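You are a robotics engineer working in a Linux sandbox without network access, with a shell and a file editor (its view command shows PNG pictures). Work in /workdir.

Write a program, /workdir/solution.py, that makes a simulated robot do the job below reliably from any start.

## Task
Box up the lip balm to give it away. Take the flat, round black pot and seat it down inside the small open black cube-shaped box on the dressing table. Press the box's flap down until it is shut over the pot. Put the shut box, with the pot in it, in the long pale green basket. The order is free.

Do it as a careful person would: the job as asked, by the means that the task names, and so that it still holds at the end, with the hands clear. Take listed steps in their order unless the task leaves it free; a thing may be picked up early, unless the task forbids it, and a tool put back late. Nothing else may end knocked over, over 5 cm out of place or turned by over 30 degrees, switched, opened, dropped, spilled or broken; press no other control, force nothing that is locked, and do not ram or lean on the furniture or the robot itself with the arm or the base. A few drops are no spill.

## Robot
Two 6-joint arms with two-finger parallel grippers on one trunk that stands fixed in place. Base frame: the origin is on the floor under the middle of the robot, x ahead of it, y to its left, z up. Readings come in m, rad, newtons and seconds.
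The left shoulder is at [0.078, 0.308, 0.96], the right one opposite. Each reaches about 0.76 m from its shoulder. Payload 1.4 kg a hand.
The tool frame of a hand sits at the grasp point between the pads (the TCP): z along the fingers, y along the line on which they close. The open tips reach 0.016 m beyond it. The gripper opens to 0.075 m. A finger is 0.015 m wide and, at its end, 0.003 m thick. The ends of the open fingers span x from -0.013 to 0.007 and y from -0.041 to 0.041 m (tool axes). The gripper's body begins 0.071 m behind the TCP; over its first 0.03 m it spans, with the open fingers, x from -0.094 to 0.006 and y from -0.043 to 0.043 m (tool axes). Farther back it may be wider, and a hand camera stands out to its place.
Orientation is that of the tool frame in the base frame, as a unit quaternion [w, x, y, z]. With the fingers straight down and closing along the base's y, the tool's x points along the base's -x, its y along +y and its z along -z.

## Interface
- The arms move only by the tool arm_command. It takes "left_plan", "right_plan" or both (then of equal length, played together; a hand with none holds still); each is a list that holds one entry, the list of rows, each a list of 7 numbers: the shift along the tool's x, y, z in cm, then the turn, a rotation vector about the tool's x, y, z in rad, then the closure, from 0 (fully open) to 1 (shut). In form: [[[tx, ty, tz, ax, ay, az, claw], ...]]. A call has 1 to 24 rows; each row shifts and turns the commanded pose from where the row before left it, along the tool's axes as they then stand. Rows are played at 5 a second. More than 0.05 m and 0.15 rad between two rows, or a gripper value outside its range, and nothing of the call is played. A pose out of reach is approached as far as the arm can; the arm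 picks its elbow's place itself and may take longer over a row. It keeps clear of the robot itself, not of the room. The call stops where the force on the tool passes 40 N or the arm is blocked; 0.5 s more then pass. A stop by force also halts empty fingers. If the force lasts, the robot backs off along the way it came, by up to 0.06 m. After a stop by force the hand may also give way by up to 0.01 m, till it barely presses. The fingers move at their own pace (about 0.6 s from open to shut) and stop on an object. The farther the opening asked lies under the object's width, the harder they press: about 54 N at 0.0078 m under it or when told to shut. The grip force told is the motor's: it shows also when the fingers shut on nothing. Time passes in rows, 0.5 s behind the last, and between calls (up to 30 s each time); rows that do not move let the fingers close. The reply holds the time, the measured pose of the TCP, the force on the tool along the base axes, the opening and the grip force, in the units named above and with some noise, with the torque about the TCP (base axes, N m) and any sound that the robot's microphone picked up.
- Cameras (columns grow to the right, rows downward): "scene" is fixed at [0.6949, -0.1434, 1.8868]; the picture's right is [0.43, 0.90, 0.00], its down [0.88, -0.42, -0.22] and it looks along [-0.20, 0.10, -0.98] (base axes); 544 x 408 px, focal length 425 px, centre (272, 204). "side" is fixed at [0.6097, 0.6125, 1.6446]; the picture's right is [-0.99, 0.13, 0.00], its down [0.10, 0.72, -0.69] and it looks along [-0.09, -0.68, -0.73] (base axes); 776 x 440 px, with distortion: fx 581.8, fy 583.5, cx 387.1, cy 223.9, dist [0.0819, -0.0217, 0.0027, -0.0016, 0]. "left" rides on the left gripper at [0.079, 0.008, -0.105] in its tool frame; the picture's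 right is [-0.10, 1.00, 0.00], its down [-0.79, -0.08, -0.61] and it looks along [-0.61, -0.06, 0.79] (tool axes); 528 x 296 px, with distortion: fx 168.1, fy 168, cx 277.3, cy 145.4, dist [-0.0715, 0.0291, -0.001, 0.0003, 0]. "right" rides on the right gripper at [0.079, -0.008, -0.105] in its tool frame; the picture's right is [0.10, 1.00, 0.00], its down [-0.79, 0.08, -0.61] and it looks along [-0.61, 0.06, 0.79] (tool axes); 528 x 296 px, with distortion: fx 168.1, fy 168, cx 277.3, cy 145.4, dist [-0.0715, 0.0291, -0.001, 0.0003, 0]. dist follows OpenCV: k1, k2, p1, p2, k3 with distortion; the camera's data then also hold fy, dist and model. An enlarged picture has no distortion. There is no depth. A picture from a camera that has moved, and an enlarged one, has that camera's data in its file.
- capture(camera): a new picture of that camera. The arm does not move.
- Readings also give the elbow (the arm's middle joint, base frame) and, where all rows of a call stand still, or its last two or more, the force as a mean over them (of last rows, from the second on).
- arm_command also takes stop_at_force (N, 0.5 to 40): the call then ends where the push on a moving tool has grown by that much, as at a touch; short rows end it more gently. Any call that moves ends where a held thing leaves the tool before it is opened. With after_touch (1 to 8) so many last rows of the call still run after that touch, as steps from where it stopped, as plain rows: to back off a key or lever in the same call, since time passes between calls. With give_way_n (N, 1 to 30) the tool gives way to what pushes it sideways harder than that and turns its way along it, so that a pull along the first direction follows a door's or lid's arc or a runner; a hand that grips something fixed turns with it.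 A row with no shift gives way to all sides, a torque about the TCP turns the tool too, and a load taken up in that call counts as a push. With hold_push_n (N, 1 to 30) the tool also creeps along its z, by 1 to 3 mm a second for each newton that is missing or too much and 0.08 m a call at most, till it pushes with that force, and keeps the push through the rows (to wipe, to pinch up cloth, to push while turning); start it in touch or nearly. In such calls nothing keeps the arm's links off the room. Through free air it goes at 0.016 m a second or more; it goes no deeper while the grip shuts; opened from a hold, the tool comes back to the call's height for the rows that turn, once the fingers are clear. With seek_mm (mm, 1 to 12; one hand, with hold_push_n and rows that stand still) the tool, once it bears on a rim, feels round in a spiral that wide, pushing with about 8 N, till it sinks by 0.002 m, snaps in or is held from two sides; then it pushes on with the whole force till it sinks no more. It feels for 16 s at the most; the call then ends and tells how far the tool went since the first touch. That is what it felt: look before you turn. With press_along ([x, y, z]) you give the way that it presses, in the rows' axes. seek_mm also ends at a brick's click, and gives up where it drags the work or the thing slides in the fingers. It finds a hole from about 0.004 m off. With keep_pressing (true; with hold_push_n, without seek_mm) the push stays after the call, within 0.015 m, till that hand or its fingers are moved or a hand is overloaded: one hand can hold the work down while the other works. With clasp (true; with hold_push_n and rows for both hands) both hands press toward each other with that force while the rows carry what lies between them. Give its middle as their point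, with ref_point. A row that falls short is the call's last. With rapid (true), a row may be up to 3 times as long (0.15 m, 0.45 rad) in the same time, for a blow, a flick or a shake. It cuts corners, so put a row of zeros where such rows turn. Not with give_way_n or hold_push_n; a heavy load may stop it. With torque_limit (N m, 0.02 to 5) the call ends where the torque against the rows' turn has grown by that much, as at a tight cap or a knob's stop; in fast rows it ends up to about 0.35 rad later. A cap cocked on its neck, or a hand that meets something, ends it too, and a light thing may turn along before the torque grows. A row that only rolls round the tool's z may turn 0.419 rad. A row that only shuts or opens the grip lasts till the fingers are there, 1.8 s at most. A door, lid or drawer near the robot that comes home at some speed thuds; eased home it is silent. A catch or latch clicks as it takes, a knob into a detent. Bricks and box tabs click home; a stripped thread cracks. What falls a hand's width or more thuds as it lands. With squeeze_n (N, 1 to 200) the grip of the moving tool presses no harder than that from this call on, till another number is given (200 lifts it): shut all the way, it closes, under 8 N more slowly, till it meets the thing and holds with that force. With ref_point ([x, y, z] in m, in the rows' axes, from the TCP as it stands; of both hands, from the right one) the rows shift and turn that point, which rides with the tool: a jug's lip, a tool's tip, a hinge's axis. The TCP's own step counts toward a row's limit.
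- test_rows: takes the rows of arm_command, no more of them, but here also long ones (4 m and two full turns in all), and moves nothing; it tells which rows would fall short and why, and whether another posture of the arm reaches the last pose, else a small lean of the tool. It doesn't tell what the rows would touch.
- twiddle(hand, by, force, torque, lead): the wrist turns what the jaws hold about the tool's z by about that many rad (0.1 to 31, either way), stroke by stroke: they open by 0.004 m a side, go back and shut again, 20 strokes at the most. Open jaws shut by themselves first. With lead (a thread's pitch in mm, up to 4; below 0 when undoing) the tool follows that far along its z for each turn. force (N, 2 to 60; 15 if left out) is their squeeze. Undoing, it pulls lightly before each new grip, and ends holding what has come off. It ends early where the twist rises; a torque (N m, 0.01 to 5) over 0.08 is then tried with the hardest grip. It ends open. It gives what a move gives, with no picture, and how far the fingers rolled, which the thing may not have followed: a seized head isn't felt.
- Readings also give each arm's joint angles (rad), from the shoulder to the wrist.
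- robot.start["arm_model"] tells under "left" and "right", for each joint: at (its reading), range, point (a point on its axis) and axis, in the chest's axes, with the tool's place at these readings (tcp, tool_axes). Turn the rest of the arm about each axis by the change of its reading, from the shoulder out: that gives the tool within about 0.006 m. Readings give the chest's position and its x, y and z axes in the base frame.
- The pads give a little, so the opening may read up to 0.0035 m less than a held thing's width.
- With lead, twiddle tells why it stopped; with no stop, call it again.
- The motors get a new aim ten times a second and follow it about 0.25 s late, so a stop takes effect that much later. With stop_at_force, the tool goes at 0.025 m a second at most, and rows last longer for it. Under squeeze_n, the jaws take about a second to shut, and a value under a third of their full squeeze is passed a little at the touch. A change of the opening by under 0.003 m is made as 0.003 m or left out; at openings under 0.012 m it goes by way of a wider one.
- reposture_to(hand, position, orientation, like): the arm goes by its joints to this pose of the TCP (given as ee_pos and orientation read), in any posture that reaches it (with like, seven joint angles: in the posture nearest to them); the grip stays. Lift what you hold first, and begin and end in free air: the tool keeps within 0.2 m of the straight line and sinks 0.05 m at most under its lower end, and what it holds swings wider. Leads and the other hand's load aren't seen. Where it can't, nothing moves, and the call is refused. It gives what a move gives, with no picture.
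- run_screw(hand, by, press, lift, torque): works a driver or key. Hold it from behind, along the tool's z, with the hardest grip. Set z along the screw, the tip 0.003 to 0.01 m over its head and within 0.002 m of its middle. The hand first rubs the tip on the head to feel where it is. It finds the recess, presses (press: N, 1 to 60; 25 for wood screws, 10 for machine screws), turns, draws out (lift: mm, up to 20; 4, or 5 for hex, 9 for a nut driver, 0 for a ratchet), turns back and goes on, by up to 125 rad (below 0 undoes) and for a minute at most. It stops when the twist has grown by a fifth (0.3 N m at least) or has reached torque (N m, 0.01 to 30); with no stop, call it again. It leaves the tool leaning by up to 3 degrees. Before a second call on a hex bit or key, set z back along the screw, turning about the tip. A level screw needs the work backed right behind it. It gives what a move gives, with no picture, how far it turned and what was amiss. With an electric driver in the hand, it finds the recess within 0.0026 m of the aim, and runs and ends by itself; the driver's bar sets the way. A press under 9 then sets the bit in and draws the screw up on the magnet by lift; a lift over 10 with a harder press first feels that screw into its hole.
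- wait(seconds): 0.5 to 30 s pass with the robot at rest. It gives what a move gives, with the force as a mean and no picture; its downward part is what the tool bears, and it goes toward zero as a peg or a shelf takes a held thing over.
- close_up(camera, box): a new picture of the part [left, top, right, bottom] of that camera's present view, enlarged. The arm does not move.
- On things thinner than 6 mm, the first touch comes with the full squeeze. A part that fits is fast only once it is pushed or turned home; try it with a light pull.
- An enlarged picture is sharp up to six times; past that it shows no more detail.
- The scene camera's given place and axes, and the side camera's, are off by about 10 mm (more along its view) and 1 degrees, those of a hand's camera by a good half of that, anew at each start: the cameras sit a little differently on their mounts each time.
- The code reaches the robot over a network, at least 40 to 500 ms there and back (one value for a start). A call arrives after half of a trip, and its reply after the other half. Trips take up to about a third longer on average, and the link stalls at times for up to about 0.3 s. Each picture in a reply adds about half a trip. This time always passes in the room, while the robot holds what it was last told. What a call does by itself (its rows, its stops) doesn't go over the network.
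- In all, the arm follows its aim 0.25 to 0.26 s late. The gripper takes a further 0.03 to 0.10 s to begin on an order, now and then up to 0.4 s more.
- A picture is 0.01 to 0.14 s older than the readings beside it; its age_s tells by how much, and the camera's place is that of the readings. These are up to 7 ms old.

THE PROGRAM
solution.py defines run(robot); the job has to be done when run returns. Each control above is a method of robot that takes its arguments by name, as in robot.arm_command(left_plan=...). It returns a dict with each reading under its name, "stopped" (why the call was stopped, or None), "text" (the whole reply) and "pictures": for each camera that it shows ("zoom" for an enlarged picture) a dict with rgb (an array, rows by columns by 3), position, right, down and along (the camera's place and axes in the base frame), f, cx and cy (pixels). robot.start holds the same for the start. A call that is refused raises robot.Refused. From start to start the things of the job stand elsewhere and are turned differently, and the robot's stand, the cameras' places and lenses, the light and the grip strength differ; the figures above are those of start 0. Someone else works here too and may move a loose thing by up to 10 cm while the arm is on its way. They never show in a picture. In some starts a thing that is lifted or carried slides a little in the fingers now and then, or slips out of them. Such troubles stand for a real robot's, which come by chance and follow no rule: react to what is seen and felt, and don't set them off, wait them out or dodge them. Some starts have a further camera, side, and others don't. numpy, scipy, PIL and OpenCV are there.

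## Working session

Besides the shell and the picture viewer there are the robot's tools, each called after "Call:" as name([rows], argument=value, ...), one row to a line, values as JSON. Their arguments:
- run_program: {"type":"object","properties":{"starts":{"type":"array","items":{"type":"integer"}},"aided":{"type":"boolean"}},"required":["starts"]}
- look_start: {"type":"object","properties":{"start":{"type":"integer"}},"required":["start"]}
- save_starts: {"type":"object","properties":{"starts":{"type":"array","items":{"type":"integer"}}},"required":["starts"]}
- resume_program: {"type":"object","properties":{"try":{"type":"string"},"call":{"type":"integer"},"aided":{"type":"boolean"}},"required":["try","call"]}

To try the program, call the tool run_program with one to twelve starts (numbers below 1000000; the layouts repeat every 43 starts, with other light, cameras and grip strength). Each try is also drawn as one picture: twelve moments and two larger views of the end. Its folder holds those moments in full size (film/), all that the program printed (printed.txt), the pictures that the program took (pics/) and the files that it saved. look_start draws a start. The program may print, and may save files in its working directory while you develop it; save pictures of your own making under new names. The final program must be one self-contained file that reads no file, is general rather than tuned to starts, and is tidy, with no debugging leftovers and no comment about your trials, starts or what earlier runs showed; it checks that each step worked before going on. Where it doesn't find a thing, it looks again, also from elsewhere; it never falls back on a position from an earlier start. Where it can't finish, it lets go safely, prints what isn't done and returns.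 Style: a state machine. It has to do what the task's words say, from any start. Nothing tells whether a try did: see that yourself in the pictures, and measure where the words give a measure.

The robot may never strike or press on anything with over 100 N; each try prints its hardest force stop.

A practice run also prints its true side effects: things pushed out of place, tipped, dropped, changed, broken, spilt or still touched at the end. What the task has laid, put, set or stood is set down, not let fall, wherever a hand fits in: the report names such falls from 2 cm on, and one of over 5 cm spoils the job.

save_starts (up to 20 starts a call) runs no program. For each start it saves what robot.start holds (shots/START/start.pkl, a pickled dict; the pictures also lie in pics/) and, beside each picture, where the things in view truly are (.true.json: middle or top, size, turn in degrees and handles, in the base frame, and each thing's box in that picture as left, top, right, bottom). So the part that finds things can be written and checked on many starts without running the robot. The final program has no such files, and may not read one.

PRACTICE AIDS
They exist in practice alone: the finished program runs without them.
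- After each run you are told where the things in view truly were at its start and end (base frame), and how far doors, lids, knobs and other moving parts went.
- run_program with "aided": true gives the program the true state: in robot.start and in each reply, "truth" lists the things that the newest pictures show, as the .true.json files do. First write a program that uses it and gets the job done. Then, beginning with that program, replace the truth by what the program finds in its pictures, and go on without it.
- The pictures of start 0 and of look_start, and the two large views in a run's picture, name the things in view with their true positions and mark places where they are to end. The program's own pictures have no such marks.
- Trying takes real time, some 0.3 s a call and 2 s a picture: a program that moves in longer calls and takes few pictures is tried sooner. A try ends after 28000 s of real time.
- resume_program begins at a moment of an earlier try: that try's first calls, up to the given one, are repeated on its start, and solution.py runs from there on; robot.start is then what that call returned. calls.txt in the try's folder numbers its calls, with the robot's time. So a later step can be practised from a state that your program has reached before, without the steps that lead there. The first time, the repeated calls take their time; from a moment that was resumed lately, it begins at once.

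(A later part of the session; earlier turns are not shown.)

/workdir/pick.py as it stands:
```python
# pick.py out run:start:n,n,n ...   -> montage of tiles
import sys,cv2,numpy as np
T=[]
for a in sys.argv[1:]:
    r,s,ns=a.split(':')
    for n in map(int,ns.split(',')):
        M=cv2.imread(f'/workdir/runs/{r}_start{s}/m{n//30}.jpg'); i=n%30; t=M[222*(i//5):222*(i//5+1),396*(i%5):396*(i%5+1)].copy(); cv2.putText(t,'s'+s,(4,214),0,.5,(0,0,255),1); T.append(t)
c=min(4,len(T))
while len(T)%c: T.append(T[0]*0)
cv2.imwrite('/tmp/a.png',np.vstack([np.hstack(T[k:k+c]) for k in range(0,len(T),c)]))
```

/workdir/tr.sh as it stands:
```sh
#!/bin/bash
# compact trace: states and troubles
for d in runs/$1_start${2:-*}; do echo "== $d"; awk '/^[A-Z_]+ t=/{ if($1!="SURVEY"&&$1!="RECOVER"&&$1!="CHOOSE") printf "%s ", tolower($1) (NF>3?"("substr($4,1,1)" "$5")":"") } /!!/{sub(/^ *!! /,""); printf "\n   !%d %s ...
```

Call:
run_program(starts=[2002,2009,2016,2023,2030,2037,2044,2051,2058,2065,2072,1009], aided=true)

```text
start 2002: the program ran to its end; ended at 225 s after 110 calls; force stops 0; side effects: none; picture: runs/028_start2002/film.png
truly, at the start (base frame, m): lip balm pot middle [0.68, 0.15, 0.764], turned -90.0 degrees; lip balm box middle [0.66, -0.064, 0.77], turned -155.0 degrees; lip balm box flap middle [0.671, -0.088, 0.813], turned to 105.0 degrees (shut 0.0, open 170.0); give away basket top [0.758, -0.336, 0.752], turned 41.0 degrees; slim liquid lipstick wand cap middle [0.292, 0.746, 0.651], turned 17.0 degrees; slim liquid lipstick wand cap middle [0.31, 0.744, 0.652], turned -9.0 degrees; slim liquid lipstick wand cap middle [0.26, 0.75, 0.652], turned 0.0 degrees; slim liquid lipstick wand cap middle [0.3, 0.757, 0.652], turned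 -47.0 degrees; slim liquid lipstick wand cap middle [0.22, 0.753, 0.652], turned -32.0 degrees; slim liquid lipstick wand cap middle [0.27, 0.762, 0.652], turned 35.0 degrees; lip palette box middle [0.341, 0.719, 0.64], turned 123.0 degrees; slim liquid lipstick wand cap middle [0.286, 0.768, 0.652], turned -83.0 degrees; short liquid lipstick wand cap middle [0.235, 0.754, 0.64], turned 19.0 degrees
truly, at the end (base frame, m): lip balm pot middle [0.703, -0.386, 0.766], turned 161.0 degrees; lip balm box middle [0.703, -0.386, 0.773], turned 133.0 degrees; lip balm box flap middle [0.703, -0.386, 0.794], turned to -0.0 degrees (shut 0.0, open 170.0); give away basket top [0.758, -0.336, 0.752], turned 41.0 degrees; slim liquid lipstick wand cap middle [0.26, 0.75, 0.652], turned 0.0 degrees; slim liquid lipstick wand cap middle [0.292, 0.746, 0.651], turned 17.0 degrees; slim liquid lipstick wand cap middle [0.31, 0.744, 0.652], turned -9.0 degrees; slim liquid lipstick wand cap middle [0.22, 0.753, 0.652], turned -32.0 degrees; slim liquid lipstick wand cap middle [0.3, 0.757, 0.652], turned -47.0 degrees; slim liquid lipstick wand cap middle [0.27, 0.762, 0.652], turned 35.0 degrees; slim liquid lipstick wand cap middle [0.286, 0.768, 0.652], turned -83.0 degrees; short liquid lipstick wand cap middle [0.235, 0.754, 0.64], turned 19.0 degrees; lip palette box middle [0.341, 0.719, 0.64], turned 123.0 degrees; slim liquid lipstick wand cap middle [0.293, 0.781, 0.652], turned 32.0 degrees; slim liquid lipstick wand cap middle [0.267, 0.776, 0.645], turned 13.0 degrees; slim liquid lipstick wand cap middle [0.31, 0.78, 0.652], turned -41.0 degrees
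truly, parts that move: lip balm box flap turns from 0 (shut) to 170 (open) degrees: 105 at the start, -0 to 105 on the way, -0 at the end; lipstick carton flap turns from 0 (shut) to 170 (open) degrees: -0 at the start, -0 to -0 on the way, -0 at the end; lipstick carton flap turns from 0 (shut) to 170 (open) degrees: -0 at the start, -0 to -0 on the way, -0 at the end; lipstick carton flap turns from 0 (shut) to 170 (open) degrees: -0 at the start, -0 to -0 on the way, -0 at the end; parcel scale tare button slides from 0 (shut) to 2 (open) mm: -0 at the start, -0 to -0 on the way, -0 at the end; right unit top drawer slides from 0 (shut) to 400 (open) mm: 0 at the start, 0 to 0 on the way, 0 at the end; cooler door turns from 0 (shut) to 115 (open) degrees: 0 at the start, 0 to 0 on the way, 0 at the end; right unit second drawer slides from 0 (shut) to 400 (open) mm: 0 at the start, 0 to 0 on the way, 0 at the end
setbacks 0 moves 0 delivered True calls 110

start 2009: the program ran to its end; ended at 352 s after 152 calls; force stops 0; side effects: none; picture: runs/028_start2009/film.png
truly, at the start (base frame, m): lip balm pot middle [0.63, 0.2, 0.764], turned -90.0 degrees; lip balm box middle [0.6, 0.003, 0.77], turned 38.0 degrees; lip balm box flap middle [0.584, 0.023, 0.813], turned to 105.0 degrees (shut 0.0, open 170.0); give away basket top [0.736, -0.198, 0.752], turned -39.0 degrees
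truly, at the end (base frame, m): lip balm pot middle [0.678, -0.151, 0.766], turned -115.0 degrees; lip balm box middle [0.679, -0.151, 0.773], turned 50.0 degrees; lip balm box flap middle [0.679, -0.151, 0.794], turned to 0.0 degrees (shut 0.0, open 170.0); give away basket top [0.736, -0.198, 0.752], turned -39.0 degrees; slim liquid lipstick wand cap middle [0.242, 0.796, 0.651], turned 17.0 degrees; slim liquid lipstick wand cap middle [0.26, 0.794, 0.652], turned -9.0 degrees; slim liquid lipstick wand cap middle [0.21, 0.8, 0.652], turned 0.0 degrees; slim liquid lipstick wand cap middle [0.25, 0.807, 0.652], turned -47.0 degrees; slim liquid lipstick wand cap middle [0.17, 0.803, 0.652], turned -32.0 degrees; lip palette box middle [0.291, 0.769, 0.64], turned 123.0 degrees
truly, parts that move: lip balm box flap turns from 0 (shut) to 170 (open) degrees: 105 at the start, -0 to 105 on the way, 0 at the end; lipstick carton flap turns from 0 (shut) to 170 (open) degrees: -0 at the start, -0 to -0 on the way, -0 at the end; lipstick carton flap turns from 0 (shut) to 170 (open) degrees: -0 at the start, -0 to -0 on the way, -0 at the end; parcel scale tare button slides from 0 (shut) to 2 (open) mm: -0 at the start, -0 to -0 on the way, -0 at the end; lipstick carton flap turns from 0 (shut) to 170 (open) degrees: -0 at the start, -0 to -0 on the way, -0 at the end; right unit top drawer slides from 0 (shut) to 400 (open) mm: 0 at the start, 0 to 0 on the way, 0 at the end; cooler door turns from 0 (shut) to 115 (open) degrees: 0 at the start, 0 to 0 on the way, 0 at the end
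setbacks 1 moves 0 delivered True calls 152

start 2016: the program ran to its end; ended at 306 s after 137 calls; force stops 0; side effects: none; picture: runs/028_start2016/film.png
truly, at the start (base frame, m): lip balm pot middle [0.63, 0.15, 0.764], turned -90.0 degrees; lip balm box middle [0.549, -0.182, 0.77], turned 118.0 degrees; lip balm box flap middle [0.526, -0.194, 0.813], turned to 105.0 degrees (shut 0.0, open 170.0); give away basket top [0.755, -0.34, 0.752], turned 44.0 degrees
truly, at the end (base frame, m): lip balm pot middle [0.703, -0.397, 0.766], turned 153.0 degrees; lip balm box middle [0.704, -0.397, 0.773], turned 138.0 degrees; lip balm box flap middle [0.704, -0.397, 0.794], turned to -0.0 degrees (shut 0.0, open 170.0); give away basket top [0.756, -0.34, 0.752], turned 44.0 degrees; slim liquid lipstick wand cap middle [0.242, 0.746, 0.651], turned 17.0 degrees; slim liquid lipstick wand cap middle [0.26, 0.744, 0.652], turned -9.0 degrees; slim liquid lipstick wand cap middle [0.21, 0.75, 0.652], turned 0.0 degrees; slim liquid lipstick wand cap middle [0.25, 0.757, 0.652], turned -47.0 degrees; slim liquid lipstick wand cap middle [0.17, 0.753, 0.652], turned -32.0 degrees; slim liquid lipstick wand cap middle [0.22, 0.762, 0.652], turned 35.0 degrees; slim liquid lipstick wand cap middle [0.236, 0.768, 0.652], turned -83.0 degrees; lip palette box middle [0.291, 0.719, 0.64], turned 123.0 degrees; short liquid lipstick wand cap middle [0.185, 0.754, 0.64], turned 19.0 degrees; slim liquid lipstick wand cap middle [0.26, 0.78, 0.652], turned -41.0 degrees; slim liquid lipstick wand cap middle [0.243, 0.781, 0.652], turned 32.0 degrees; slim liquid lipstick wand cap middle [0.294, 0.779, 0.65], turned 50.0 degrees
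truly, parts that move: lip balm box flap turns from 0 (shut) to 170 (open) degrees: 105 at the start, -0 to 105 on the way, -0 at the end; right unit top drawer slides from 0 (shut) to 400 (open) mm: 0 at the start, 0 to 0 on the way, 0 at the end; lipstick carton flap turns from 0 (shut) to 170 (open) degrees: -0 at the start, -0 to -0 on the way, -0 at the end; lipstick carton flap turns from 0 (shut) to 170 (open) degrees: -0 at the start, -0 to -0 on the way, -0 at the end; lipstick carton flap turns from 0 (shut) to 170 (open) degrees: -0 at the start, -0 to -0 on the way, -0 at the end; parcel scale tare button slides from 0 (shut) to 2 (open) mm: -0 at the start, -0 to -0 on the way, -0 at the end; cooler door turns from 0 (shut) to 115 (open) degrees: 0 at the start, 0 to 0 on the way, 0 at the end; right unit second drawer slides from 0 (shut) to 400 (open) mm: 0 at the start, 0 to 0 on the way, 0 at the end
setbacks 0 moves 1 delivered True calls 137

start 2023: the program ran to its end; ended at 486 s after 228 calls; force stops 0; side effects: none; picture: runs/028_start2023/film.png
truly, at the start (base frame, m): lip balm pot middle [0.58, 0.2, 0.764], turned -90.0 degrees; lip balm box middle [0.671, -0.015, 0.77], turned 89.0 degrees; lip balm box flap middle [0.645, -0.014, 0.813], turned to 105.0 degrees (shut 0.0, open 170.0); give away basket top [0.59, -0.161, 0.752], turned 164.0 degrees; give away basket middle [0.59, -0.161, 0.778], turned 164.0 degrees; slim liquid lipstick wand cap middle [0.21, 0.794, 0.652], turned -9.0 degrees
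truly, at the end (base frame, m): lip balm pot middle [0.519, 0.008, 0.763], turned 152.0 degrees; lip balm box middle [0.521, 0.009, 0.77], turned 123.0 degrees; lip balm box flap middle [0.486, -0.014, 0.801], turned to 155.8 degrees (shut 0.0, open 170.0); give away basket top [0.59, -0.161, 0.752], turned 164.0 degrees; slim liquid lipstick wand cap middle [0.21, 0.794, 0.652], turned -9.0 degrees; slim liquid lipstick wand cap middle [0.192, 0.796, 0.651], turned 17.0 degrees; slim liquid lipstick wand cap middle [0.2, 0.807, 0.652], turned -47.0 degrees; slim liquid lipstick wand cap middle [0.16, 0.8, 0.652], turned 0.0 degrees; lip palette box middle [0.241, 0.769, 0.64], turned 123.0 degrees
truly, parts that move: lip balm box flap turns from 0 (shut) to 170 (open) degrees: 105 at the start, 105 to 170 on the way, 155.8 at the end; parcel scale tare button slides from 0 (shut) to 2 (open) mm: -0 at the start, -0 to -0 on the way, -0 at the end; lipstick carton flap turns from 0 (shut) to 170 (open) degrees: -0 at the start, -0 to -0 on the way, -0 at the end; lipstick carton flap turns from 0 (shut) to 170 (open) degrees: -0 at the start, -0 to -0 on the way, -0 at the end; lipstick carton flap turns from 0 (shut) to 170 (open) degrees: -0 at the start, -0 to -0 on the way, -0 at the end
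setbacks 10 moves 4 delivered False calls 228

start 2030: the program ran to its end; ended at 504 s after 254 calls; force stops 0; side effects: none; picture: runs/028_start2030/film.png
truly, at the start (base frame, m): lip balm pot middle [0.63, 0.2, 0.764], turned -90.0 degrees; lip balm box middle [0.666, -0.059, 0.77], turned -98.0 degrees; lip balm box flap middle [0.692, -0.063, 0.813], turned to 105.0 degrees (shut 0.0, open 170.0); give away basket top [0.665, -0.327, 0.752], turned 148.0 degrees; give away basket middle [0.665, -0.327, 0.778], turned 148.0 degrees
truly, at the end (base frame, m): lip balm pot middle [0.606, -0.287, 0.766], turned -111.0 degrees; lip balm box middle [0.607, -0.288, 0.773], turned -123.0 degrees; lip balm box flap middle [0.607, -0.288, 0.794], turned to -0.0 degrees (shut 0.0, open 170.0); give away basket top [0.665, -0.327, 0.752], turned 148.0 degrees; slim liquid lipstick wand cap middle [0.26, 0.794, 0.652], turned -9.0 degrees; slim liquid lipstick wand cap middle [0.242, 0.796, 0.651], turned 17.0 degrees
truly, parts that move: lip balm box flap turns from 0 (shut) to 170 (open) degrees: 105 at the start, -0 to 105.1 on the way, -0 at the end; parcel scale tare button slides from 0 (shut) to 2 (open) mm: -0 at the start, -0 to -0 on the way, -0 at the end; lipstick carton flap turns from 0 (shut) to 170 (open) degrees: -0 at the start, -0 to -0 on the way, -0 at the end; lipstick carton flap turns from 0 (shut) to 170 (open) degrees: -0 at the start, -0 to -0 on the way, -0 at the end; lipstick carton flap turns from 0 (shut) to 170 (open) degrees: -0 at the start, -0 to -0 on the way, -0 at the end; right unit top drawer slides from 0 (shut) to 400 (open) mm: 0 at the start, 0 to 0 on the way, 0 at the end; cooler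 door turns from 0 (shut) to 115 (open) degrees: 0 at the start, 0 to 0 on the way, 0 at the end; right unit second drawer slides from 0 (shut) to 400 (open) mm: 0 at the start, 0 to 0 on the way, 0 at the end
setbacks 2 moves 2 delivered True calls 254

start 2037: the program ran to its end; ended at 345 s after 134 calls; force stops 0; side effects: none; picture: runs/028_start2037/film.png
truly, at the start (base frame, m): lip balm pot middle [0.63, 0.2, 0.764], turned -90.0 degrees; lip balm box middle [0.564, -0.079, 0.77], turned 60.0 degrees; lip balm box flap middle [0.541, -0.066, 0.813], turned to 105.0 degrees (shut 0.0, open 170.0); give away basket top [0.716, -0.226, 0.752], turned -111.0 degrees
truly, at the end (base frame, m): lip balm pot middle [0.697, -0.271, 0.766], turned -164.0 degrees; lip balm box middle [0.698, -0.272, 0.773], turned 162.0 degrees; lip balm box flap middle [0.698, -0.272, 0.794], turned to -0.0 degrees (shut 0.0, open 170.0); give away basket top [0.716, -0.226, 0.752], turned -111.0 degrees; slim liquid lipstick wand cap middle [0.242, 0.796, 0.651], turned 17.0 degrees; slim liquid lipstick wand cap middle [0.26, 0.794, 0.652], turned -9.0 degrees; slim liquid lipstick wand cap middle [0.21, 0.8, 0.652], turned 0.0 degrees; slim liquid lipstick wand cap middle [0.25, 0.807, 0.652], turned -47.0 degrees; slim liquid lipstick wand cap middle [0.17, 0.803, 0.652], turned -32.0 degrees; lip palette box middle [0.291, 0.769, 0.64], turned 123.0 degrees; slim liquid lipstick wand cap middle [0.22, 0.812, 0.652], turned 35.0 degrees; slim liquid lipstick wand cap middle [0.236, 0.818, 0.652], turned -83.0 degrees
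truly, parts that move: lip balm box flap turns from 0 (shut) to 170 (open) degrees: 105 at the start, -0 to 105 on the way, -0 at the end; parcel scale tare button slides from 0 (shut) to 2 (open) mm: -0 at the start, -0 to -0 on the way, -0 at the end; right unit top drawer slides from 0 (shut) to 400 (open) mm: 0 at the start, 0 to 0 on the way, 0 at the end; lipstick carton flap turns from 0 (shut) to 170 (open) degrees: -0 at the start, -0 to -0 on the way, -0 at the end; lipstick twist barrel turns from 0 (shut) to 360 (open) degrees: -0 at the start, -0 to -0 on the way, -0 at the end; lipstick carton flap turns from 0 (shut) to 170 (open) degrees: -0 at the start, -0 to -0 on the way, -0 at the end; lipstick twist barrel turns from 0 (shut) to 360 (open) degrees: -0 at the start, -0 to -0 on the way, -0 at the end; lipstick twist barrel turns from 0 (shut) to 360 (open) degrees: -0 at the start, -0 to -0 on the way, -0 at the end
setbacks 0 moves 1 delivered True calls 134

start 2044: the program ran to its end; ended at 603 s after 246 calls; force stops 0; side effects: none; picture: runs/028_start2044/film.png
truly, at the start (base frame, m): lip balm pot middle [0.68, 0.2, 0.764], turned -90.0 degrees; lip balm box middle [0.646, -0.113, 0.77], turned 60.0 degrees; lip balm box flap middle [0.623, -0.1, 0.813], turned to 105.0 degrees (shut 0.0, open 170.0); give away basket top [0.82, -0.22, 0.752], turned 135.0 degrees
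truly, at the end (base frame, m): lip balm pot middle [0.768, -0.167, 0.766], turned -103.0 degrees; lip balm box middle [0.767, -0.168, 0.773], turned -139.0 degrees; lip balm box flap middle [0.767, -0.168, 0.794], turned to -0.0 degrees (shut 0.0, open 170.0); give away basket top [0.82, -0.221, 0.752], turned 135.0 degrees
truly, parts that move: lip balm box flap turns from 0 (shut) to 170 (open) degrees: 105 at the start, -0 to 105 on the way, -0 at the end; parcel scale tare button slides from 0 (shut) to 2 (open) mm: -0 at the start, -0 to -0 on the way, -0 at the end; right unit top drawer slides from 0 (shut) to 400 (open) mm: 0 at the start, 0 to 0 on the way, 0 at the end; lipstick carton flap turns from 0 (shut) to 170 (open) degrees: -0 at the start, -0 to -0 on the way, -0 at the end; lipstick carton flap turns from 0 (shut) to 170 (open) degrees: -0 at the start, -0 to -0 on the way, -0 at the end; lipstick carton flap turns from 0 (shut) to 170 (open) degrees: -0 at the start, -0 to -0 on the way, -0 at the end; cooler door turns from 0 (shut) to 115 (open) degrees: 0 at the start, 0 to 0 on the way, 0 at the end; right unit second drawer slides from 0 (shut) to 400 (open) mm: 0 at the start, 0 to 0 on the way, 0 at the end
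setbacks 2 moves 3 delivered True calls 246

start 2051: the program ran to its end; ended at 286 s after 123 calls; force stops 0; side effects: none; picture: runs/028_start2051/film.png
truly, at the start (base frame, m): lip balm pot middle [0.58, 0.2, 0.764], turned -90.0 degrees; lip balm box middle [0.578, -0.008, 0.77], turned 95.0 degrees; lip balm box flap middle [0.552, -0.01, 0.813], turned to 105.0 degrees (shut 0.0, open 170.0); give away basket top [0.584, -0.176, 0.752], turned 97.0 degrees; give away basket middle [0.584, -0.176, 0.778], turned 97.0 degrees
truly, at the end (base frame, m): lip balm pot middle [0.592, -0.203, 0.766], turned -152.0 degrees; lip balm box middle [0.591, -0.204, 0.773], turned -173.0 degrees; lip balm box flap middle [0.591, -0.204, 0.794], turned to -0.0 degrees (shut 0.0, open 170.0); give away basket top [0.584, -0.178, 0.752], turned 97.0 degrees; slim liquid lipstick wand cap middle [0.21, 0.794, 0.652], turned -9.0 degrees; slim liquid lipstick wand cap middle [0.192, 0.796, 0.651], turned 17.0 degrees
truly, parts that move: lip balm box flap turns from 0 (shut) to 170 (open) degrees: 105 at the start, -0 to 105 on the way, -0 at the end; lipstick carton flap turns from 0 (shut) to 170 (open) degrees: -0 at the start, -0 to -0 on the way, -0 at the end; lipstick bullet slides from 0 (shut) to 16 (open) mm: -0 at the start, -0 to -0 on the way, -0 at the end; lipstick twist barrel turns from 0 (shut) to 360 (open) degrees: -0 at the start, -0 to -0 on the way, -0 at the end; lipstick carton flap turns from 0 (shut) to 170 (open) degrees: -0 at the start, -0 to -0 on the way, -0 at the end; lipstick carton flap turns from 0 (shut) to 170 (open) degrees: -0 at the start, -0 to -0 on the way, -0 at the end; right unit top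 drawer slides from 0 (shut) to 400 (open) mm: 0 at the start, 0 to 0 on the way, 0 at the end; parcel scale tare button slides from 0 (shut) to 2 (open) mm: -0 at the start, -0 to -0 on the way, -0 at the end
setbacks 0 moves 1 delivered True calls 123

start 2058: the program ran to its end; ended at 267 s after 123 calls; force stops 0; side effects: none; picture: runs/028_start2058/film.png
truly, at the start (base frame, m): lip balm pot middle [0.63, 0.15, 0.764], turned -90.0 degrees; lip balm box middle [0.528, -0.143, 0.77], turned -144.0 degrees; lip balm box flap middle [0.543, -0.164, 0.813], turned to 105.0 degrees (shut 0.0, open 170.0); give away basket top [0.719, -0.315, 0.752], turned -160.0 degrees
truly, at the end (base frame, m): lip balm pot middle [0.651, -0.344, 0.766], turned 144.0 degrees; lip balm box middle [0.65, -0.343, 0.773], turned 121.0 degrees; lip balm box flap middle [0.65, -0.343, 0.794], turned to -0.0 degrees (shut 0.0, open 170.0); give away basket top [0.719, -0.315, 0.752], turned -160.0 degrees; slim liquid lipstick wand cap middle [0.26, 0.744, 0.652], turned -9.0 degrees; slim liquid lipstick wand cap middle [0.242, 0.746, 0.651], turned 17.0 degrees; slim liquid lipstick wand cap middle [0.21, 0.75, 0.652], turned 0.0 degrees; slim liquid lipstick wand cap middle [0.25, 0.757, 0.652], turned -47.0 degrees; slim liquid lipstick wand cap middle [0.22, 0.762, 0.652], turned 35.0 degrees; lip palette box middle [0.291, 0.719, 0.64], turned 123.0 degrees; slim liquid lipstick wand cap middle [0.17, 0.753, 0.652], turned -32.0 degrees; slim liquid lipstick wand cap middle [0.236, 0.768, 0.652], turned -83.0 degrees; short liquid lipstick wand cap middle [0.185, 0.754, 0.64], turned 19.0 degrees; slim liquid lipstick wand cap middle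 [0.26, 0.78, 0.652], turned -41.0 degrees; slim liquid lipstick wand cap middle [0.243, 0.781, 0.652], turned 32.0 degrees; slim liquid lipstick wand cap middle [0.294, 0.779, 0.65], turned 50.0 degrees
truly, parts that move: lip balm box flap turns from 0 (shut) to 170 (open) degrees: 105 at the start, -0 to 105 on the way, -0 at the end; lipstick carton flap turns from 0 (shut) to 170 (open) degrees: -0 at the start, -0 to -0 on the way, -0 at the end; lipstick carton flap turns from 0 (shut) to 170 (open) degrees: -0 at the start, -0 to -0 on the way, -0 at the end; right unit top drawer slides from 0 (shut) to 400 (open) mm: 0 at the start, 0 to 0 on the way, 0 at the end; parcel scale tare button slides from 0 (shut) to 2 (open) mm: -0 at the start, -0 to -0 on the way, -0 at the end; cooler door turns from 0 (shut) to 115 (open) degrees: 0 at the start, 0 to 0 on the way, 0 at the end; right unit second drawer slides from 0 (shut) to 400 (open) mm: 0 at the start, 0 to 0 on the way, 0 at the end
setbacks 0 moves 0 delivered True calls 123

start 2065: the program ran to its end; ended at 377 s after 160 calls; force stops 0; side effects: none; picture: runs/028_start2065/film.png
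truly, at the start (base frame, m): lip balm pot middle [0.68, 0.15, 0.764], turned -90.0 degrees; lip balm box middle [0.698, -0.189, 0.77], turned -15.0 degrees; lip balm box flap middle [0.705, -0.164, 0.813], turned to 105.0 degrees (shut 0.0, open 170.0); give away basket top [0.671, -0.408, 0.752], turned 7.0 degrees; slim liquid lipstick wand cap middle [0.31, 0.744, 0.652], turned -9.0 degrees; slim liquid lipstick wand cap middle [0.292, 0.746, 0.651], turned 17.0 degrees
truly, at the end (base frame, m): lip balm pot middle [0.599, -0.417, 0.766], turned 116.0 degrees; lip balm box middle [0.6, -0.418, 0.773], turned 110.0 degrees; lip balm box flap middle [0.6, -0.418, 0.794], turned to -0.0 degrees (shut 0.0, open 170.0); give away basket top [0.671, -0.408, 0.752], turned 7.0 degrees; slim liquid lipstick wand cap middle [0.26, 0.75, 0.652], turned 0.0 degrees; slim liquid lipstick wand cap middle [0.292, 0.746, 0.651], turned 17.0 degrees; slim liquid lipstick wand cap middle [0.31, 0.744, 0.652], turned -9.0 degrees; slim liquid lipstick wand cap middle [0.22, 0.753, 0.652], turned -32.0 degrees; slim liquid lipstick wand cap middle [0.3, 0.757, 0.652], turned -47.0 degrees; slim liquid lipstick wand cap middle [0.27, 0.762, 0.652], turned 35.0 degrees; slim liquid lipstick wand cap middle [0.286, 0.768, 0.652], turned -83.0 degrees; short liquid lipstick wand cap middle [0.235, 0.754, 0.64], turned 19.0 degrees; lip palette box middle [0.341, 0.719, 0.64], turned 123.0 degrees; balm pot lid middle [0.599, -0.417, 0.776], turned 116.0 degrees; slim liquid lipstick wand cap middle [0.293, 0.781, 0.652], turned 32.0 degrees; slim liquid lipstick wand cap middle [0.31, 0.78, 0.652], turned -41.0 degrees
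truly, parts that move: lip balm box flap turns from 0 (shut) to 170 (open) degrees: 105 at the start, -0 to 105.1 on the way, -0 at the end; parcel scale tare button slides from 0 (shut) to 2 (open) mm: -0 at the start, -0 to -0 on the way, -0 at the end; right unit top drawer slides from 0 (shut) to 400 (open) mm: 0 at the start, 0 to 0 on the way, 0 at the end; lipstick carton flap turns from 0 (shut) to 170 (open) degrees: -0 at the start, -0 to -0 on the way, -0 at the end; lipstick carton flap turns from 0 (shut) to 170 (open) degrees: -0 at the start, -0 to -0 on the way, -0 at the end; lipstick carton flap turns from 0 (shut) to 170 (open) degrees: -0 at the start, -0 to -0 on the way, -0 at the end; cooler door turns from 0 (shut) to 115 (open) degrees: 0 at the start, 0 to 0 on the way, 0 at the end; right unit second drawer slides from 0 (shut) to 400 (open) mm: 0 at the start, 0 to 0 on the way, 0 at the end
setbacks 1 moves 1 delivered True calls 160

start 2072: the program ran to its end; ended at 311 s after 144 calls; force stops 0; side effects: none; picture: runs/028_start2072/film.png
truly, at the start (base frame, m): lip balm pot middle [0.63, 0.25, 0.764], turned -90.0 degrees; lip balm box middle [0.648, -0.042, 0.77], turned 31.0 degrees; lip balm box flap middle [0.634, -0.02, 0.813], turned to 105.0 degrees (shut 0.0, open 170.0); give away basket top [0.589, -0.322, 0.752], turned 85.0 degrees; give away basket middle [0.589, -0.322, 0.778], turned 85.0 degrees
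truly, at the end (base frame, m): lip balm pot middle [0.588, -0.322, 0.766], turned 177.0 degrees; lip balm box middle [0.588, -0.323, 0.773], turned 176.0 degrees; lip balm box flap middle [0.588, -0.323, 0.794], turned to -0.0 degrees (shut 0.0, open 170.0); give away basket top [0.589, -0.322, 0.752], turned 85.0 degrees; balm pot lid middle [0.588, -0.322, 0.776], turned 177.0 degrees; give away basket middle [0.589, -0.322, 0.778], turned 85.0 degrees
truly, parts that move: lip balm box flap turns from 0 (shut) to 170 (open) degrees: 105 at the start, -0 to 105.1 on the way, -0 at the end; parcel scale tare button slides from 0 (shut) to 2 (open) mm: -0 at the start, -0 to -0 on the way, -0 at the end; right unit top drawer slides from 0 (shut) to 400 (open) mm: 0 at the start, 0 to 0 on the way, 0 at the end; lipstick carton flap turns from 0 (shut) to 170 (open) degrees: -0 at the start, -0 to -0 on the way, -0 at the end; lipstick carton flap turns from 0 (shut) to 170 (open) degrees: -0 at the start, -0 to -0 on the way, -0 at the end; cooler door turns from 0 (shut) to 115 (open) degrees: 0 at the start, 0 to 0 on the way, 0 at the end; right unit second drawer slides from 0 (shut) to 400 (open) mm: 0 at the start, 0 to 0 on the way, 0 at the end
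setbacks 0 moves 2 delivered True calls 144

start 1009: the program ran to its end; ended at 461 s after 179 calls; force stops 0; side effects: none; picture: runs/028_start1009/film.png
truly, at the start (base frame, m): lip balm pot middle [0.58, 0.25, 0.764], turned -90.0 degrees; lip balm box middle [0.666, 0.024, 0.77], turned -153.0 degrees; lip balm box flap middle [0.678, 0.0, 0.813], turned to 105.0 degrees (shut 0.0, open 170.0); give away basket top [0.673, -0.106, 0.752], turned 178.0 degrees
truly, at the end (base frame, m): lip balm pot middle [0.596, -0.11, 0.766], turned -91.0 degrees; lip balm box middle [0.596, -0.108, 0.773], turned -101.0 degrees; lip balm box flap middle [0.596, -0.108, 0.794], turned to -0.0 degrees (shut 0.0, open 170.0); give away basket top [0.673, -0.106, 0.752], turned 178.0 degrees
truly, parts that move: lip balm box flap turns from 0 (shut) to 170 (open) degrees: 105 at the start, -0 to 105.2 on the way, -0 at the end; lipstick carton flap turns from 0 (shut) to 170 (open) degrees: -0 at the start, -0 to -0 on the way, -0 at the end; lipstick carton flap turns from 0 (shut) to 170 (open) degrees: -0 at the start, -0 to -0 on the way, -0 at the end; lipstick bullet slides from 0 (shut) to 16 (open) mm: -0 at the start, -0 to -0 on the way, -0 at the end; lipstick twist barrel turns from 0 (shut) to 360 (open) degrees: -0 at the start, -0 to -0 on the way, -0 at the end; parcel scale tare button slides from 0 (shut) to 2 (open) mm: -0 at the start, -0 to -0 on the way, -0 at the end; lipstick carton flap turns from 0 (shut) to 170 (open) degrees: -0 at the start, -0 to -0 on the way, -0 at the end; right unit top drawer slides from 0 (shut) to 400 (open) mm: 0 at the start, 0 to 0 on the way, 0 at the end
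setbacks 1 moves 1 delivered True calls 179
```

```bash
cd /workdir; ./tr.sh 028 | cut -c1-260 | grep -v '^$'
```

```text
== runs/028_start1009
get_bearings move_box(l 3.9) 
   !35 Trouble in take: the fingers missed the box
get_bearings move_box(r 12.5) fetch_pot(l 0.2) seat_pot shut_flap(l 0.4) deliver(r 1.6) finish Done: the pot is in the shut box, and the box is in the green basket.
== runs/028_start2002
get_bearings fetch_pot(l 6.0) seat_pot shut_flap(r 0.6) deliver(r 2.1) finish Done: the pot is in the shut box, and the box is in the green basket.
== runs/028_start2009
get_bearings move_box(r 14.0) 
   !29 Unseen in take: the right camera does not find the box
search get_bearings get_bearings fetch_pot(l 3.4) seat_pot shut_flap(r 0.4) deliver(r 2.0) finish Done: the pot is in the shut box, and the box is in the green basket.
== runs/028_start2016
get_bearings move_box(r 7.6) fetch_pot(l 0.2) seat_pot shut_flap(r 0.4) deliver(r 2.4) finish Done: the pot is in the shut box, and the box is in the green basket.
== runs/028_start2023
get_bearings move_box(r 7.2) fetch_pot(l 2.0) seat_pot shut_flap(r 0.2) 
   !102 Unseen in shut_flap: the right camera does not find the box
get_bearings move_box(r 7.8) move_box(r 5.5) move_box(r 5.3) 
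   !198 Awkward in choose: there is no way to work on the box
   !208 Awkward in choose: there is no way to work on the box
give_up Not done: shut the flap; put the box in the green basket. Last, there is no way 
== runs/028_start2030
get_bearings move_box(r 4.2) fetch_pot(l 0.0) 
   !67 Slipped in take: the left arm was stopped: stopped in row 7 (left hand): the held thing left the tool; the commanded pose is now t
fetch_pot(l 0.0) seat_pot shut_flap(l 0.5) 
   !174 Awkward in shut_flap: the flap does not stay shut
move_box(l 2.5) shut_flap(r 0.3) deliver(r 1.0) finish Done: the pot is in the shut box, and the box is in the green basket.
== runs/028_start2037
get_bearings move_box(r 8.4) fetch_pot(l 3.0) seat_pot shut_flap(r 0.3) deliver(r 1.2) finish Done: the pot is in the shut box, and the box is in the green basket.
== runs/028_start2044
get_bearings move_box(r 24.9) fetch_pot(l 7.2) seat_pot shut_flap(r 0.4) deliver(r 10.0) 
   !117 Awkward in deliver: there is no way to set the box in the basket
move_box(r 14.9) deliver(r 10.8) 
   !167 Awkward in deliver: there is no way to set the box in the basket
move_box(r 12.5) deliver(r 7.6) finish Done: the pot is in the shut box, and the box is in the green basket.
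== runs/028_start2051
get_bearings move_box(r 6.1) fetch_pot(l 1.6) seat_pot shut_flap(l 0.3) deliver(r 0.3) finish Done: the pot is in the shut box, and the box is in the green basket.
== runs/028_start2058
search get_bearings fetch_pot(l 0.3) seat_pot shut_flap(r 0.3) deliver(r 3.1) finish Done: the pot is in the shut box, and the box is in the green basket.
== runs/028_start2065
get_bearings move_box(r 16.1) fetch_pot(l 0.6) seat_pot shut_flap(r 0.9) deliver(r 2.2) 
   !110 Slipped in deliver: the right arm was stopped: stopped in row 12 (right hand): the held thing left the tool; the commanded pose is
get_bearings deliver(r 1.7) finish Done: the pot is in the shut box, and the box is in the green basket.
== runs/028_start2072
get_bearings move_box(r 13.9) move_box(r 3.4) fetch_pot(l 0.2) seat_pot shut_flap(r 0.6) deliver(r 0.6) finish Done: the pot is in the shut box, and the box is in the green basket.
```

```bash
cd /workdir; sed -n 56,135p runs/028_start2023/out.txt | cut -c1-260
```

```text
      miss [ 1.2 -0.3  0.7  0.3  0.1 -0. ] yaw -1
      settle True [ 0.4  1.  -0.9] calls 0
      grip moved hand [ 2.6 -0.1  1.9]
    #21 held 0.74 hits 101 fl 0 sd [0.6 0.1 0.1]
      slid [ 0.4 -0.2  0.3 -0.2  0.3 -0. ] tip [ 0.9  0.2 13.1] pitch 51 w 36.3 pot=([0.579, 0.2, 0.82], -90.0, 3) box=([0.508, 0.006, 0.77], -164.0, 0) flap=105.0
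SEAT_POT t=165 real=254 
  over_box p51 sw-20 hinge rel -21
    #22 held 0.74 hits 100 fl -0 sd [0.7 0.2 0.1]
      slid [-0.2 -0.2  0.   0.2 -0.3  0. ] tip [ 1.1  0.4 13. ] pitch 51 w 36.3 pot=([0.51, 0.009, 0.884], -141.0, 5) box=([0.508, 0.006, 0.77], -164.0, 0) flap=105.0
  over_box p51 sw-20 hinge rel -21
    #23 l box 1.12 hits 177 fl 105 sd [0.4 0.1 0.2]
      miss [ 2.9 -1.5  2.2  0.3 -0.1 -0.3] yaw -75
  over_box p51 sw-20 hinge rel -21
    #24 l box 1.10 hits 179 fl 105 sd [0.3 0.1 0.2]
      miss [ 2.3 -1.8  0.1  0.1 -0.2 -0.1] yaw -75
      settle False [ 0.5  0.5 -1.5] calls 3
    #25 l box 1.09 hits 174 fl 105 sd [0.3 0.1 0.2]
      miss [-0.1  0.6 -0.1  0.2 -0.3 -0. ] yaw -75
      settle False [0.7 0.5 0.4] calls 2
    #26 l box 1.10 hits 178 fl 105 sd [0.3 0.1 0.2]
      miss [-0.4  0.4 -0.1  0.1 -0.2  0.1] yaw -75
      settle False [ 0.  -0.5  1.2] calls 3
    #27 l box 1.11 hits 179 fl 106 sd [0.4 0.1 0.2]
      miss [-0.4  0.1 -0.2  0.  -0.3  0. ] yaw -75
      settle True [ 0.3 -0.1  1.1] calls 0
      dip 20.4 lead 15 [ 0.3 -0.2 40.1] False
      dip 4.5 lead 13 [-1.4 -2.5 35.6] False
    #28 l box 1.03 hits 152 fl 105 sd [0.4 0.1 0.2]
      lowered True [-0.1 -0.6 28.2] box moved [-2.7 -1.1 -0.3  0.1 -0.1  0.7] pot=([0.505, 0.009, 0.79], -142.0, 1) box=([0.506, 0.008, 0.77], -163.0, 0) flap=105.0
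  let_go at [512.2  -1.1 777.9] in box [-2.8 -1.8 27.9]
SURVEY t=204 real=296 
    filled 0.132
    filled 0.347
    #29 scene 1.11 hits 245 fl 119 sd [0.3 0.5 1.5]
    #30 scene 0.30 hits 52 fl -1 sd [3.9 3.  6.7]
  pot None box (array([510.3,   1.1, 750. ]), -81, 106, array([100.8,  -3.6,  47.3,  50. ])) packed True shut False | pot=([0.504, 0.009, 0.763], -141.0, 0) box=([0.503, 0.01, 0.77], -170.0, 0) flap=119.4
CHOOSE t=212 real=309 
SHUT_FLAP t=212 real=312 right 0.2 w=None
    #31 r box 0.78 0.96 0.93 0.90 hits 165 fl 105 sd [0.2 0.4 0.3]
      miss [ 0.4 -1.8  0.  -0.3 -0.3  0.5] yaw -81
    #32 r box 1.14 hits 214 fl 119 sd [0.2 0.2 0.2]
      miss [-1.4 -0.2 -0.1  0.3  0.4 -0.1] yaw -81
      dip 6.0 lead 11 [-14.1  -2.2  36.1] False
      dip 6.0 lead 17 [-14.2  -2.1  36. ] False
      dip 6.0 lead 16 [-12.7  -4.1  30.5] False
    #33 r box - - - - - - - 
  !! Unseen in shut_flap: the right camera does not find the box
RECOVER t=246 real=337 
SURVEY t=246 real=337 
    filled 0.136
    filled 0.148
    #34 scene 1.13 hits 173 fl -4 sd [0.8 0.4 2.4]
    #35 scene 0.28 hits 44 fl -0 sd [3.8 2.6 5.9]
    #36 scene 0.60 hits 101 fl -5 sd [1.3 0.4 3.2]
  pot None box (array([498.9,  82.3, 750. ]), -83, 119, array([66.4, 19.1, 41.2, 55.2])) packed True shut False | pot=([0.491, 0.091, 0.763], -143.0, 0) box=([0.49, 0.092, 0.77], -172.0, 0) flap=170.0
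GET_BEARINGS t=254 real=352 
    #37 l box 0.96 hits 146 fl 169 sd [0.3 0.5 0.5]
      miss [-14.  -11.4  -7.5  -2.8   1.7  -0.1] yaw -83
    #38 r box 0.82 0.54 0.34 0.54 0.85 0.88 0.88 hits 95 fl 130 sd [0.5 0.5 0.6]
      miss [-13.4  -7.4   3.    0.6   1.2   1.6] yaw -83
SURVEY t=284 real=371 
    filled 0.136
    filled 0.341
    filled 0.137
    #39 scene 1.11 hits 168 fl 5 sd [0.8 0.3 2.5]
    #40 scene 0.28 hits 64 fl 175 sd [1.4 1.7 2.9]
    #41 scene 1.13 hits 170 fl 5 sd [0.8 0.4 2.4]
  pot None box (array([499. ,  82.3, 750. ]), -83, 166, array([124.3,   6.1,  -5.3,   0.1])) packed True shut False | pot=([0.491, 0.091, 0.763], -143.0, 0) box=([0.49, 0.092, 0.77], -172.0, 0) flap=170.0
CHOOSE t=284 real=379 
MOVE_BOX t=284 real=381 right 7.8 w=0.0432
    #42 r box 0.81 0.57 0.51 0.52 0.78 0.79 0.91 hits 168 fl 168 sd [0.3 0.3 0.3]
      miss [-0.5  0.1 -0.5 -0.3 -0.4  0.6] yaw -83
  take box 168 cost 7.8 w 43 spare 28 p45 sw57 tip [ 8. -0. 26.]
      lookout p46 sw57 tip [ 1.4 -7.5 76.1] low 25
    #43 r box 0.90 hits 146 fl 168 sd [0.3 0.1 0.2]
      miss [-2.   0.8 -0.5 -0.3  0.4  0.3] yaw -83
    #44 r box 0.75 hits 106 fl 168 sd [0.4 0.2 0.2]
      miss [-4.  -1.6  0.2 -0.1  0.   0.3] yaw -83
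      settle False [-0.   0.1 -1.5] calls 1
      grip moved hand [-0.1  0.4  0.2]
```

```bash
cd /workdir; sed -n 112,176p runs/028_start2030/out.txt | cut -c1-230
```

```text
      dip 2.6 lead 18 [-0.5  0.6 38.7] False
    #39 l box 0.98 hits 129 fl 106 sd [0.4 0.2 0.2]
      lowered False [-0.8  0.2 39.4] box moved [ 1.3 -0.4 -1.  -0.3 -0.2 -0. ] pot=([0.549, -0.018, 0.801], -109.0, 0) box=([0.551, -0.02, 0.77], -121.0, 0) flap=105.0
  over_box p30 sw-0 hinge rel 2
    #40 held 0.85 hits 106 fl 0 sd [0.4 0.1 0.2]
      slid [-0.8 -0.1  0.1 -0.1  0.1 -0. ] tip [-0.3  0.3  7.6] pitch 30 w 35.7 pot=([0.548, -0.015, 0.882], -109.0, 5) box=([0.551, -0.02, 0.77], -121.0, 0) flap=105.0
  over_box p30 sw-0 hinge rel 2
    #41 l box 0.99 hits 148 fl 106 sd [0.4 0.2 0.3]
      miss [ 1.9  0.1 -0.1 -0.1  0.2  0. ] yaw -31
  over_box p30 sw-0 hinge rel 2
    #42 l box 0.97 hits 153 fl 106 sd [0.4 0.2 0.2]
      miss [-0.5 -2.3  0.2 -0.1 -0.2 -0.3] yaw -31
      settle False [ 0.   0.2 -0.4] calls 4
    #43 l box 0.98 hits 140 fl 106 sd [0.4 0.2 0.2]
      miss [ 1.9  0.6 -0.2 -0.  -0.2  0.3] yaw -31
      settle False [-0.5  0.3 -0.3] calls 2
    #44 l box 0.99 hits 145 fl 106 sd [0.3 0.2 0.2]
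      miss [ 0.4  0.5  0.   0.  -0.2 -0.1] yaw -30
      settle False [-0.3 -0.2 -0.1] calls 2
    #45 l box 0.97 hits 140 fl 106 sd [0.4 0.2 0.2]
      miss [ 1.1  0.6  0.1 -0.1 -0.2 -0.3] yaw -31
      settle False [-0.5  0.5  0.5] calls 1
    #46 l box 0.95 hits 141 fl 106 sd [0.3 0.2 0.2]
      miss [ 0.2 -0.7 -0.1 -0.  -0.2 -0. ] yaw -31
      settle True [-0.6 -0.1  0.7] calls 0
      dip 19.3 lead 8 [ 0.4  0.5 37.8] False
    #47 l box 0.99 hits 126 fl 105 sd [0.4 0.2 0.2]
      lowered True [-0.4 -0.  34.1] box moved [-0.  -0.2 -0.  -0.1  0.2 -0.1] pot=([0.553, -0.021, 0.796], -110.0, 1) box=([0.554, -0.022, 0.77], -121.0, 0) flap=105.1
  let_go at [555.9 -17.1 784.1] in box [-0.3 -0.1 34.1]
SURVEY t=246 real=302 
    filled 0.266
    filled 0.113
    filled 0.371
    #48 scene 0.42 hits 67 fl 104 sd [0.6 1.7 3.4]
    #49 scene 1.21 hits 189 fl 105 sd [0.9 0.2 2.9]
    #50 scene 0.55 hits 95 fl 105 sd [1.5 1.  2.9]
  pot None box (array([553.5, -14.7, 750. ]), -31, 106, array([104.2,  39.4,  52.5,  22.3])) packed True shut False | pot=([0.548, -0.017, 0.763], -109.0, 0) box=([0.549, -0.018, 0.77], -121.0, 0) flap=105.1
CHOOSE t=252 real=316 
SHUT_FLAP t=252 real=317 left 0.5 w=None
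    #51 l box 0.76 1.00 0.90 0.82 hits 194 fl 106 sd [0.7 0.2 0.4]
      miss [-1.9  0.2 -0.   0.   0.6  0.2] yaw -31
    #52 l box 0.98 hits 209 fl 106 sd [0.4 0.1 0.2]
      miss [-0.9  1.   0.5 -0.1  0.1  0.1] yaw -31
      dip 6.0 lead 9 [-16.4  -0.3  37.9] False
      dip 6.0 lead 10 [-17.4  -0.3  35.3] False
      dip 6.0 lead 14 [-17.6  -0.1  34.2] False
    #53 l box 0.98 0.98 0.91 0.82 0.98 0.89 0.74 hits 190 fl 105 sd [0.4 0.1 0.2]
      miss [-0.2 -2.1  1.3 -0.  -0.1 -0.1] yaw -31
    #54 l box 0.98 hits 196 fl 105 sd [0.4 0.1 0.3]
      miss [ 0.4 -0.5  0.1 -0.1  0.1 -0.1] yaw -31
      dip 6.0 lead 17 [-15.3  -0.   41.6] False
      dip 6.0 lead 13 [-17.4   0.2  35.7] False
      dip 6.0 lead 10 [-17.7   0.   32.6] False
    #55 l box 0.99 0.98 0.91 0.84 1.00 0.90 0.74 hits 190 fl 105 sd [0.4 0.1 0.2]
      miss [-0.7  0.6 -0.  -0.   0.   0.1] yaw -31
    #56 l box 0.97 hits 206 fl 105 sd [0.4 0.1 0.2]
      miss [ 0.6  2.1 -0.3 -0.   0.   0.1] yaw -31
      dip 6.0 lead 14 [-14.9  -0.6  40.6] False
      dip 6.0 lead 12 [-16.7  -0.9  35.8] False
      dip 6.0 lead 15 [-17.3  -0.5  34. ] False
    #57 l box 0.99 0.99 0.91 0.83 1.00 0.90 0.68 hits 193 fl 105 sd [0.4 0.1 0.2]
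      miss [-0.2 -2.4  0.5 -0.1 -0.1 -0.3] yaw -31
  !! Awkward in shut_flap: the flap does not stay shut
RECOVER t=321 real=366 
SURVEY t=321 real=366 
```

```bash
cd /workdir; python3 pick.py 028:2023:28,29,31,32,33,34 028:2030:51,52,53,54,55,57; grep -n "" runs/028_start2023/calls.txt | sed -n 88,108p | cut -c1-200
```

```text
88:88 211.7 s capture
89:89 212.5 s close_up
90:90 213.9 s close_up
91:91 219.4 s arm_command
92:92 224.2 s arm_command
93:93 224.3 s close_up
94:94 226.8 s arm_command
95:95 228.6 s arm_command
96:96 232.0 s arm_command
97:97 232.1 s close_up
98:98 234.4 s arm_command
99:99 236.2 s arm_command
100:100 239.6 s arm_command
101:101 241.2 s arm_command
102:102 242.8 s arm_command
103:103 244.4 s arm_command
104:104 246.4 s arm_command
105:105 246.5 s close_up
106:106 252.2 s arm_command
107:107 253.8 s arm_command
108:108 253.8 s capture
```

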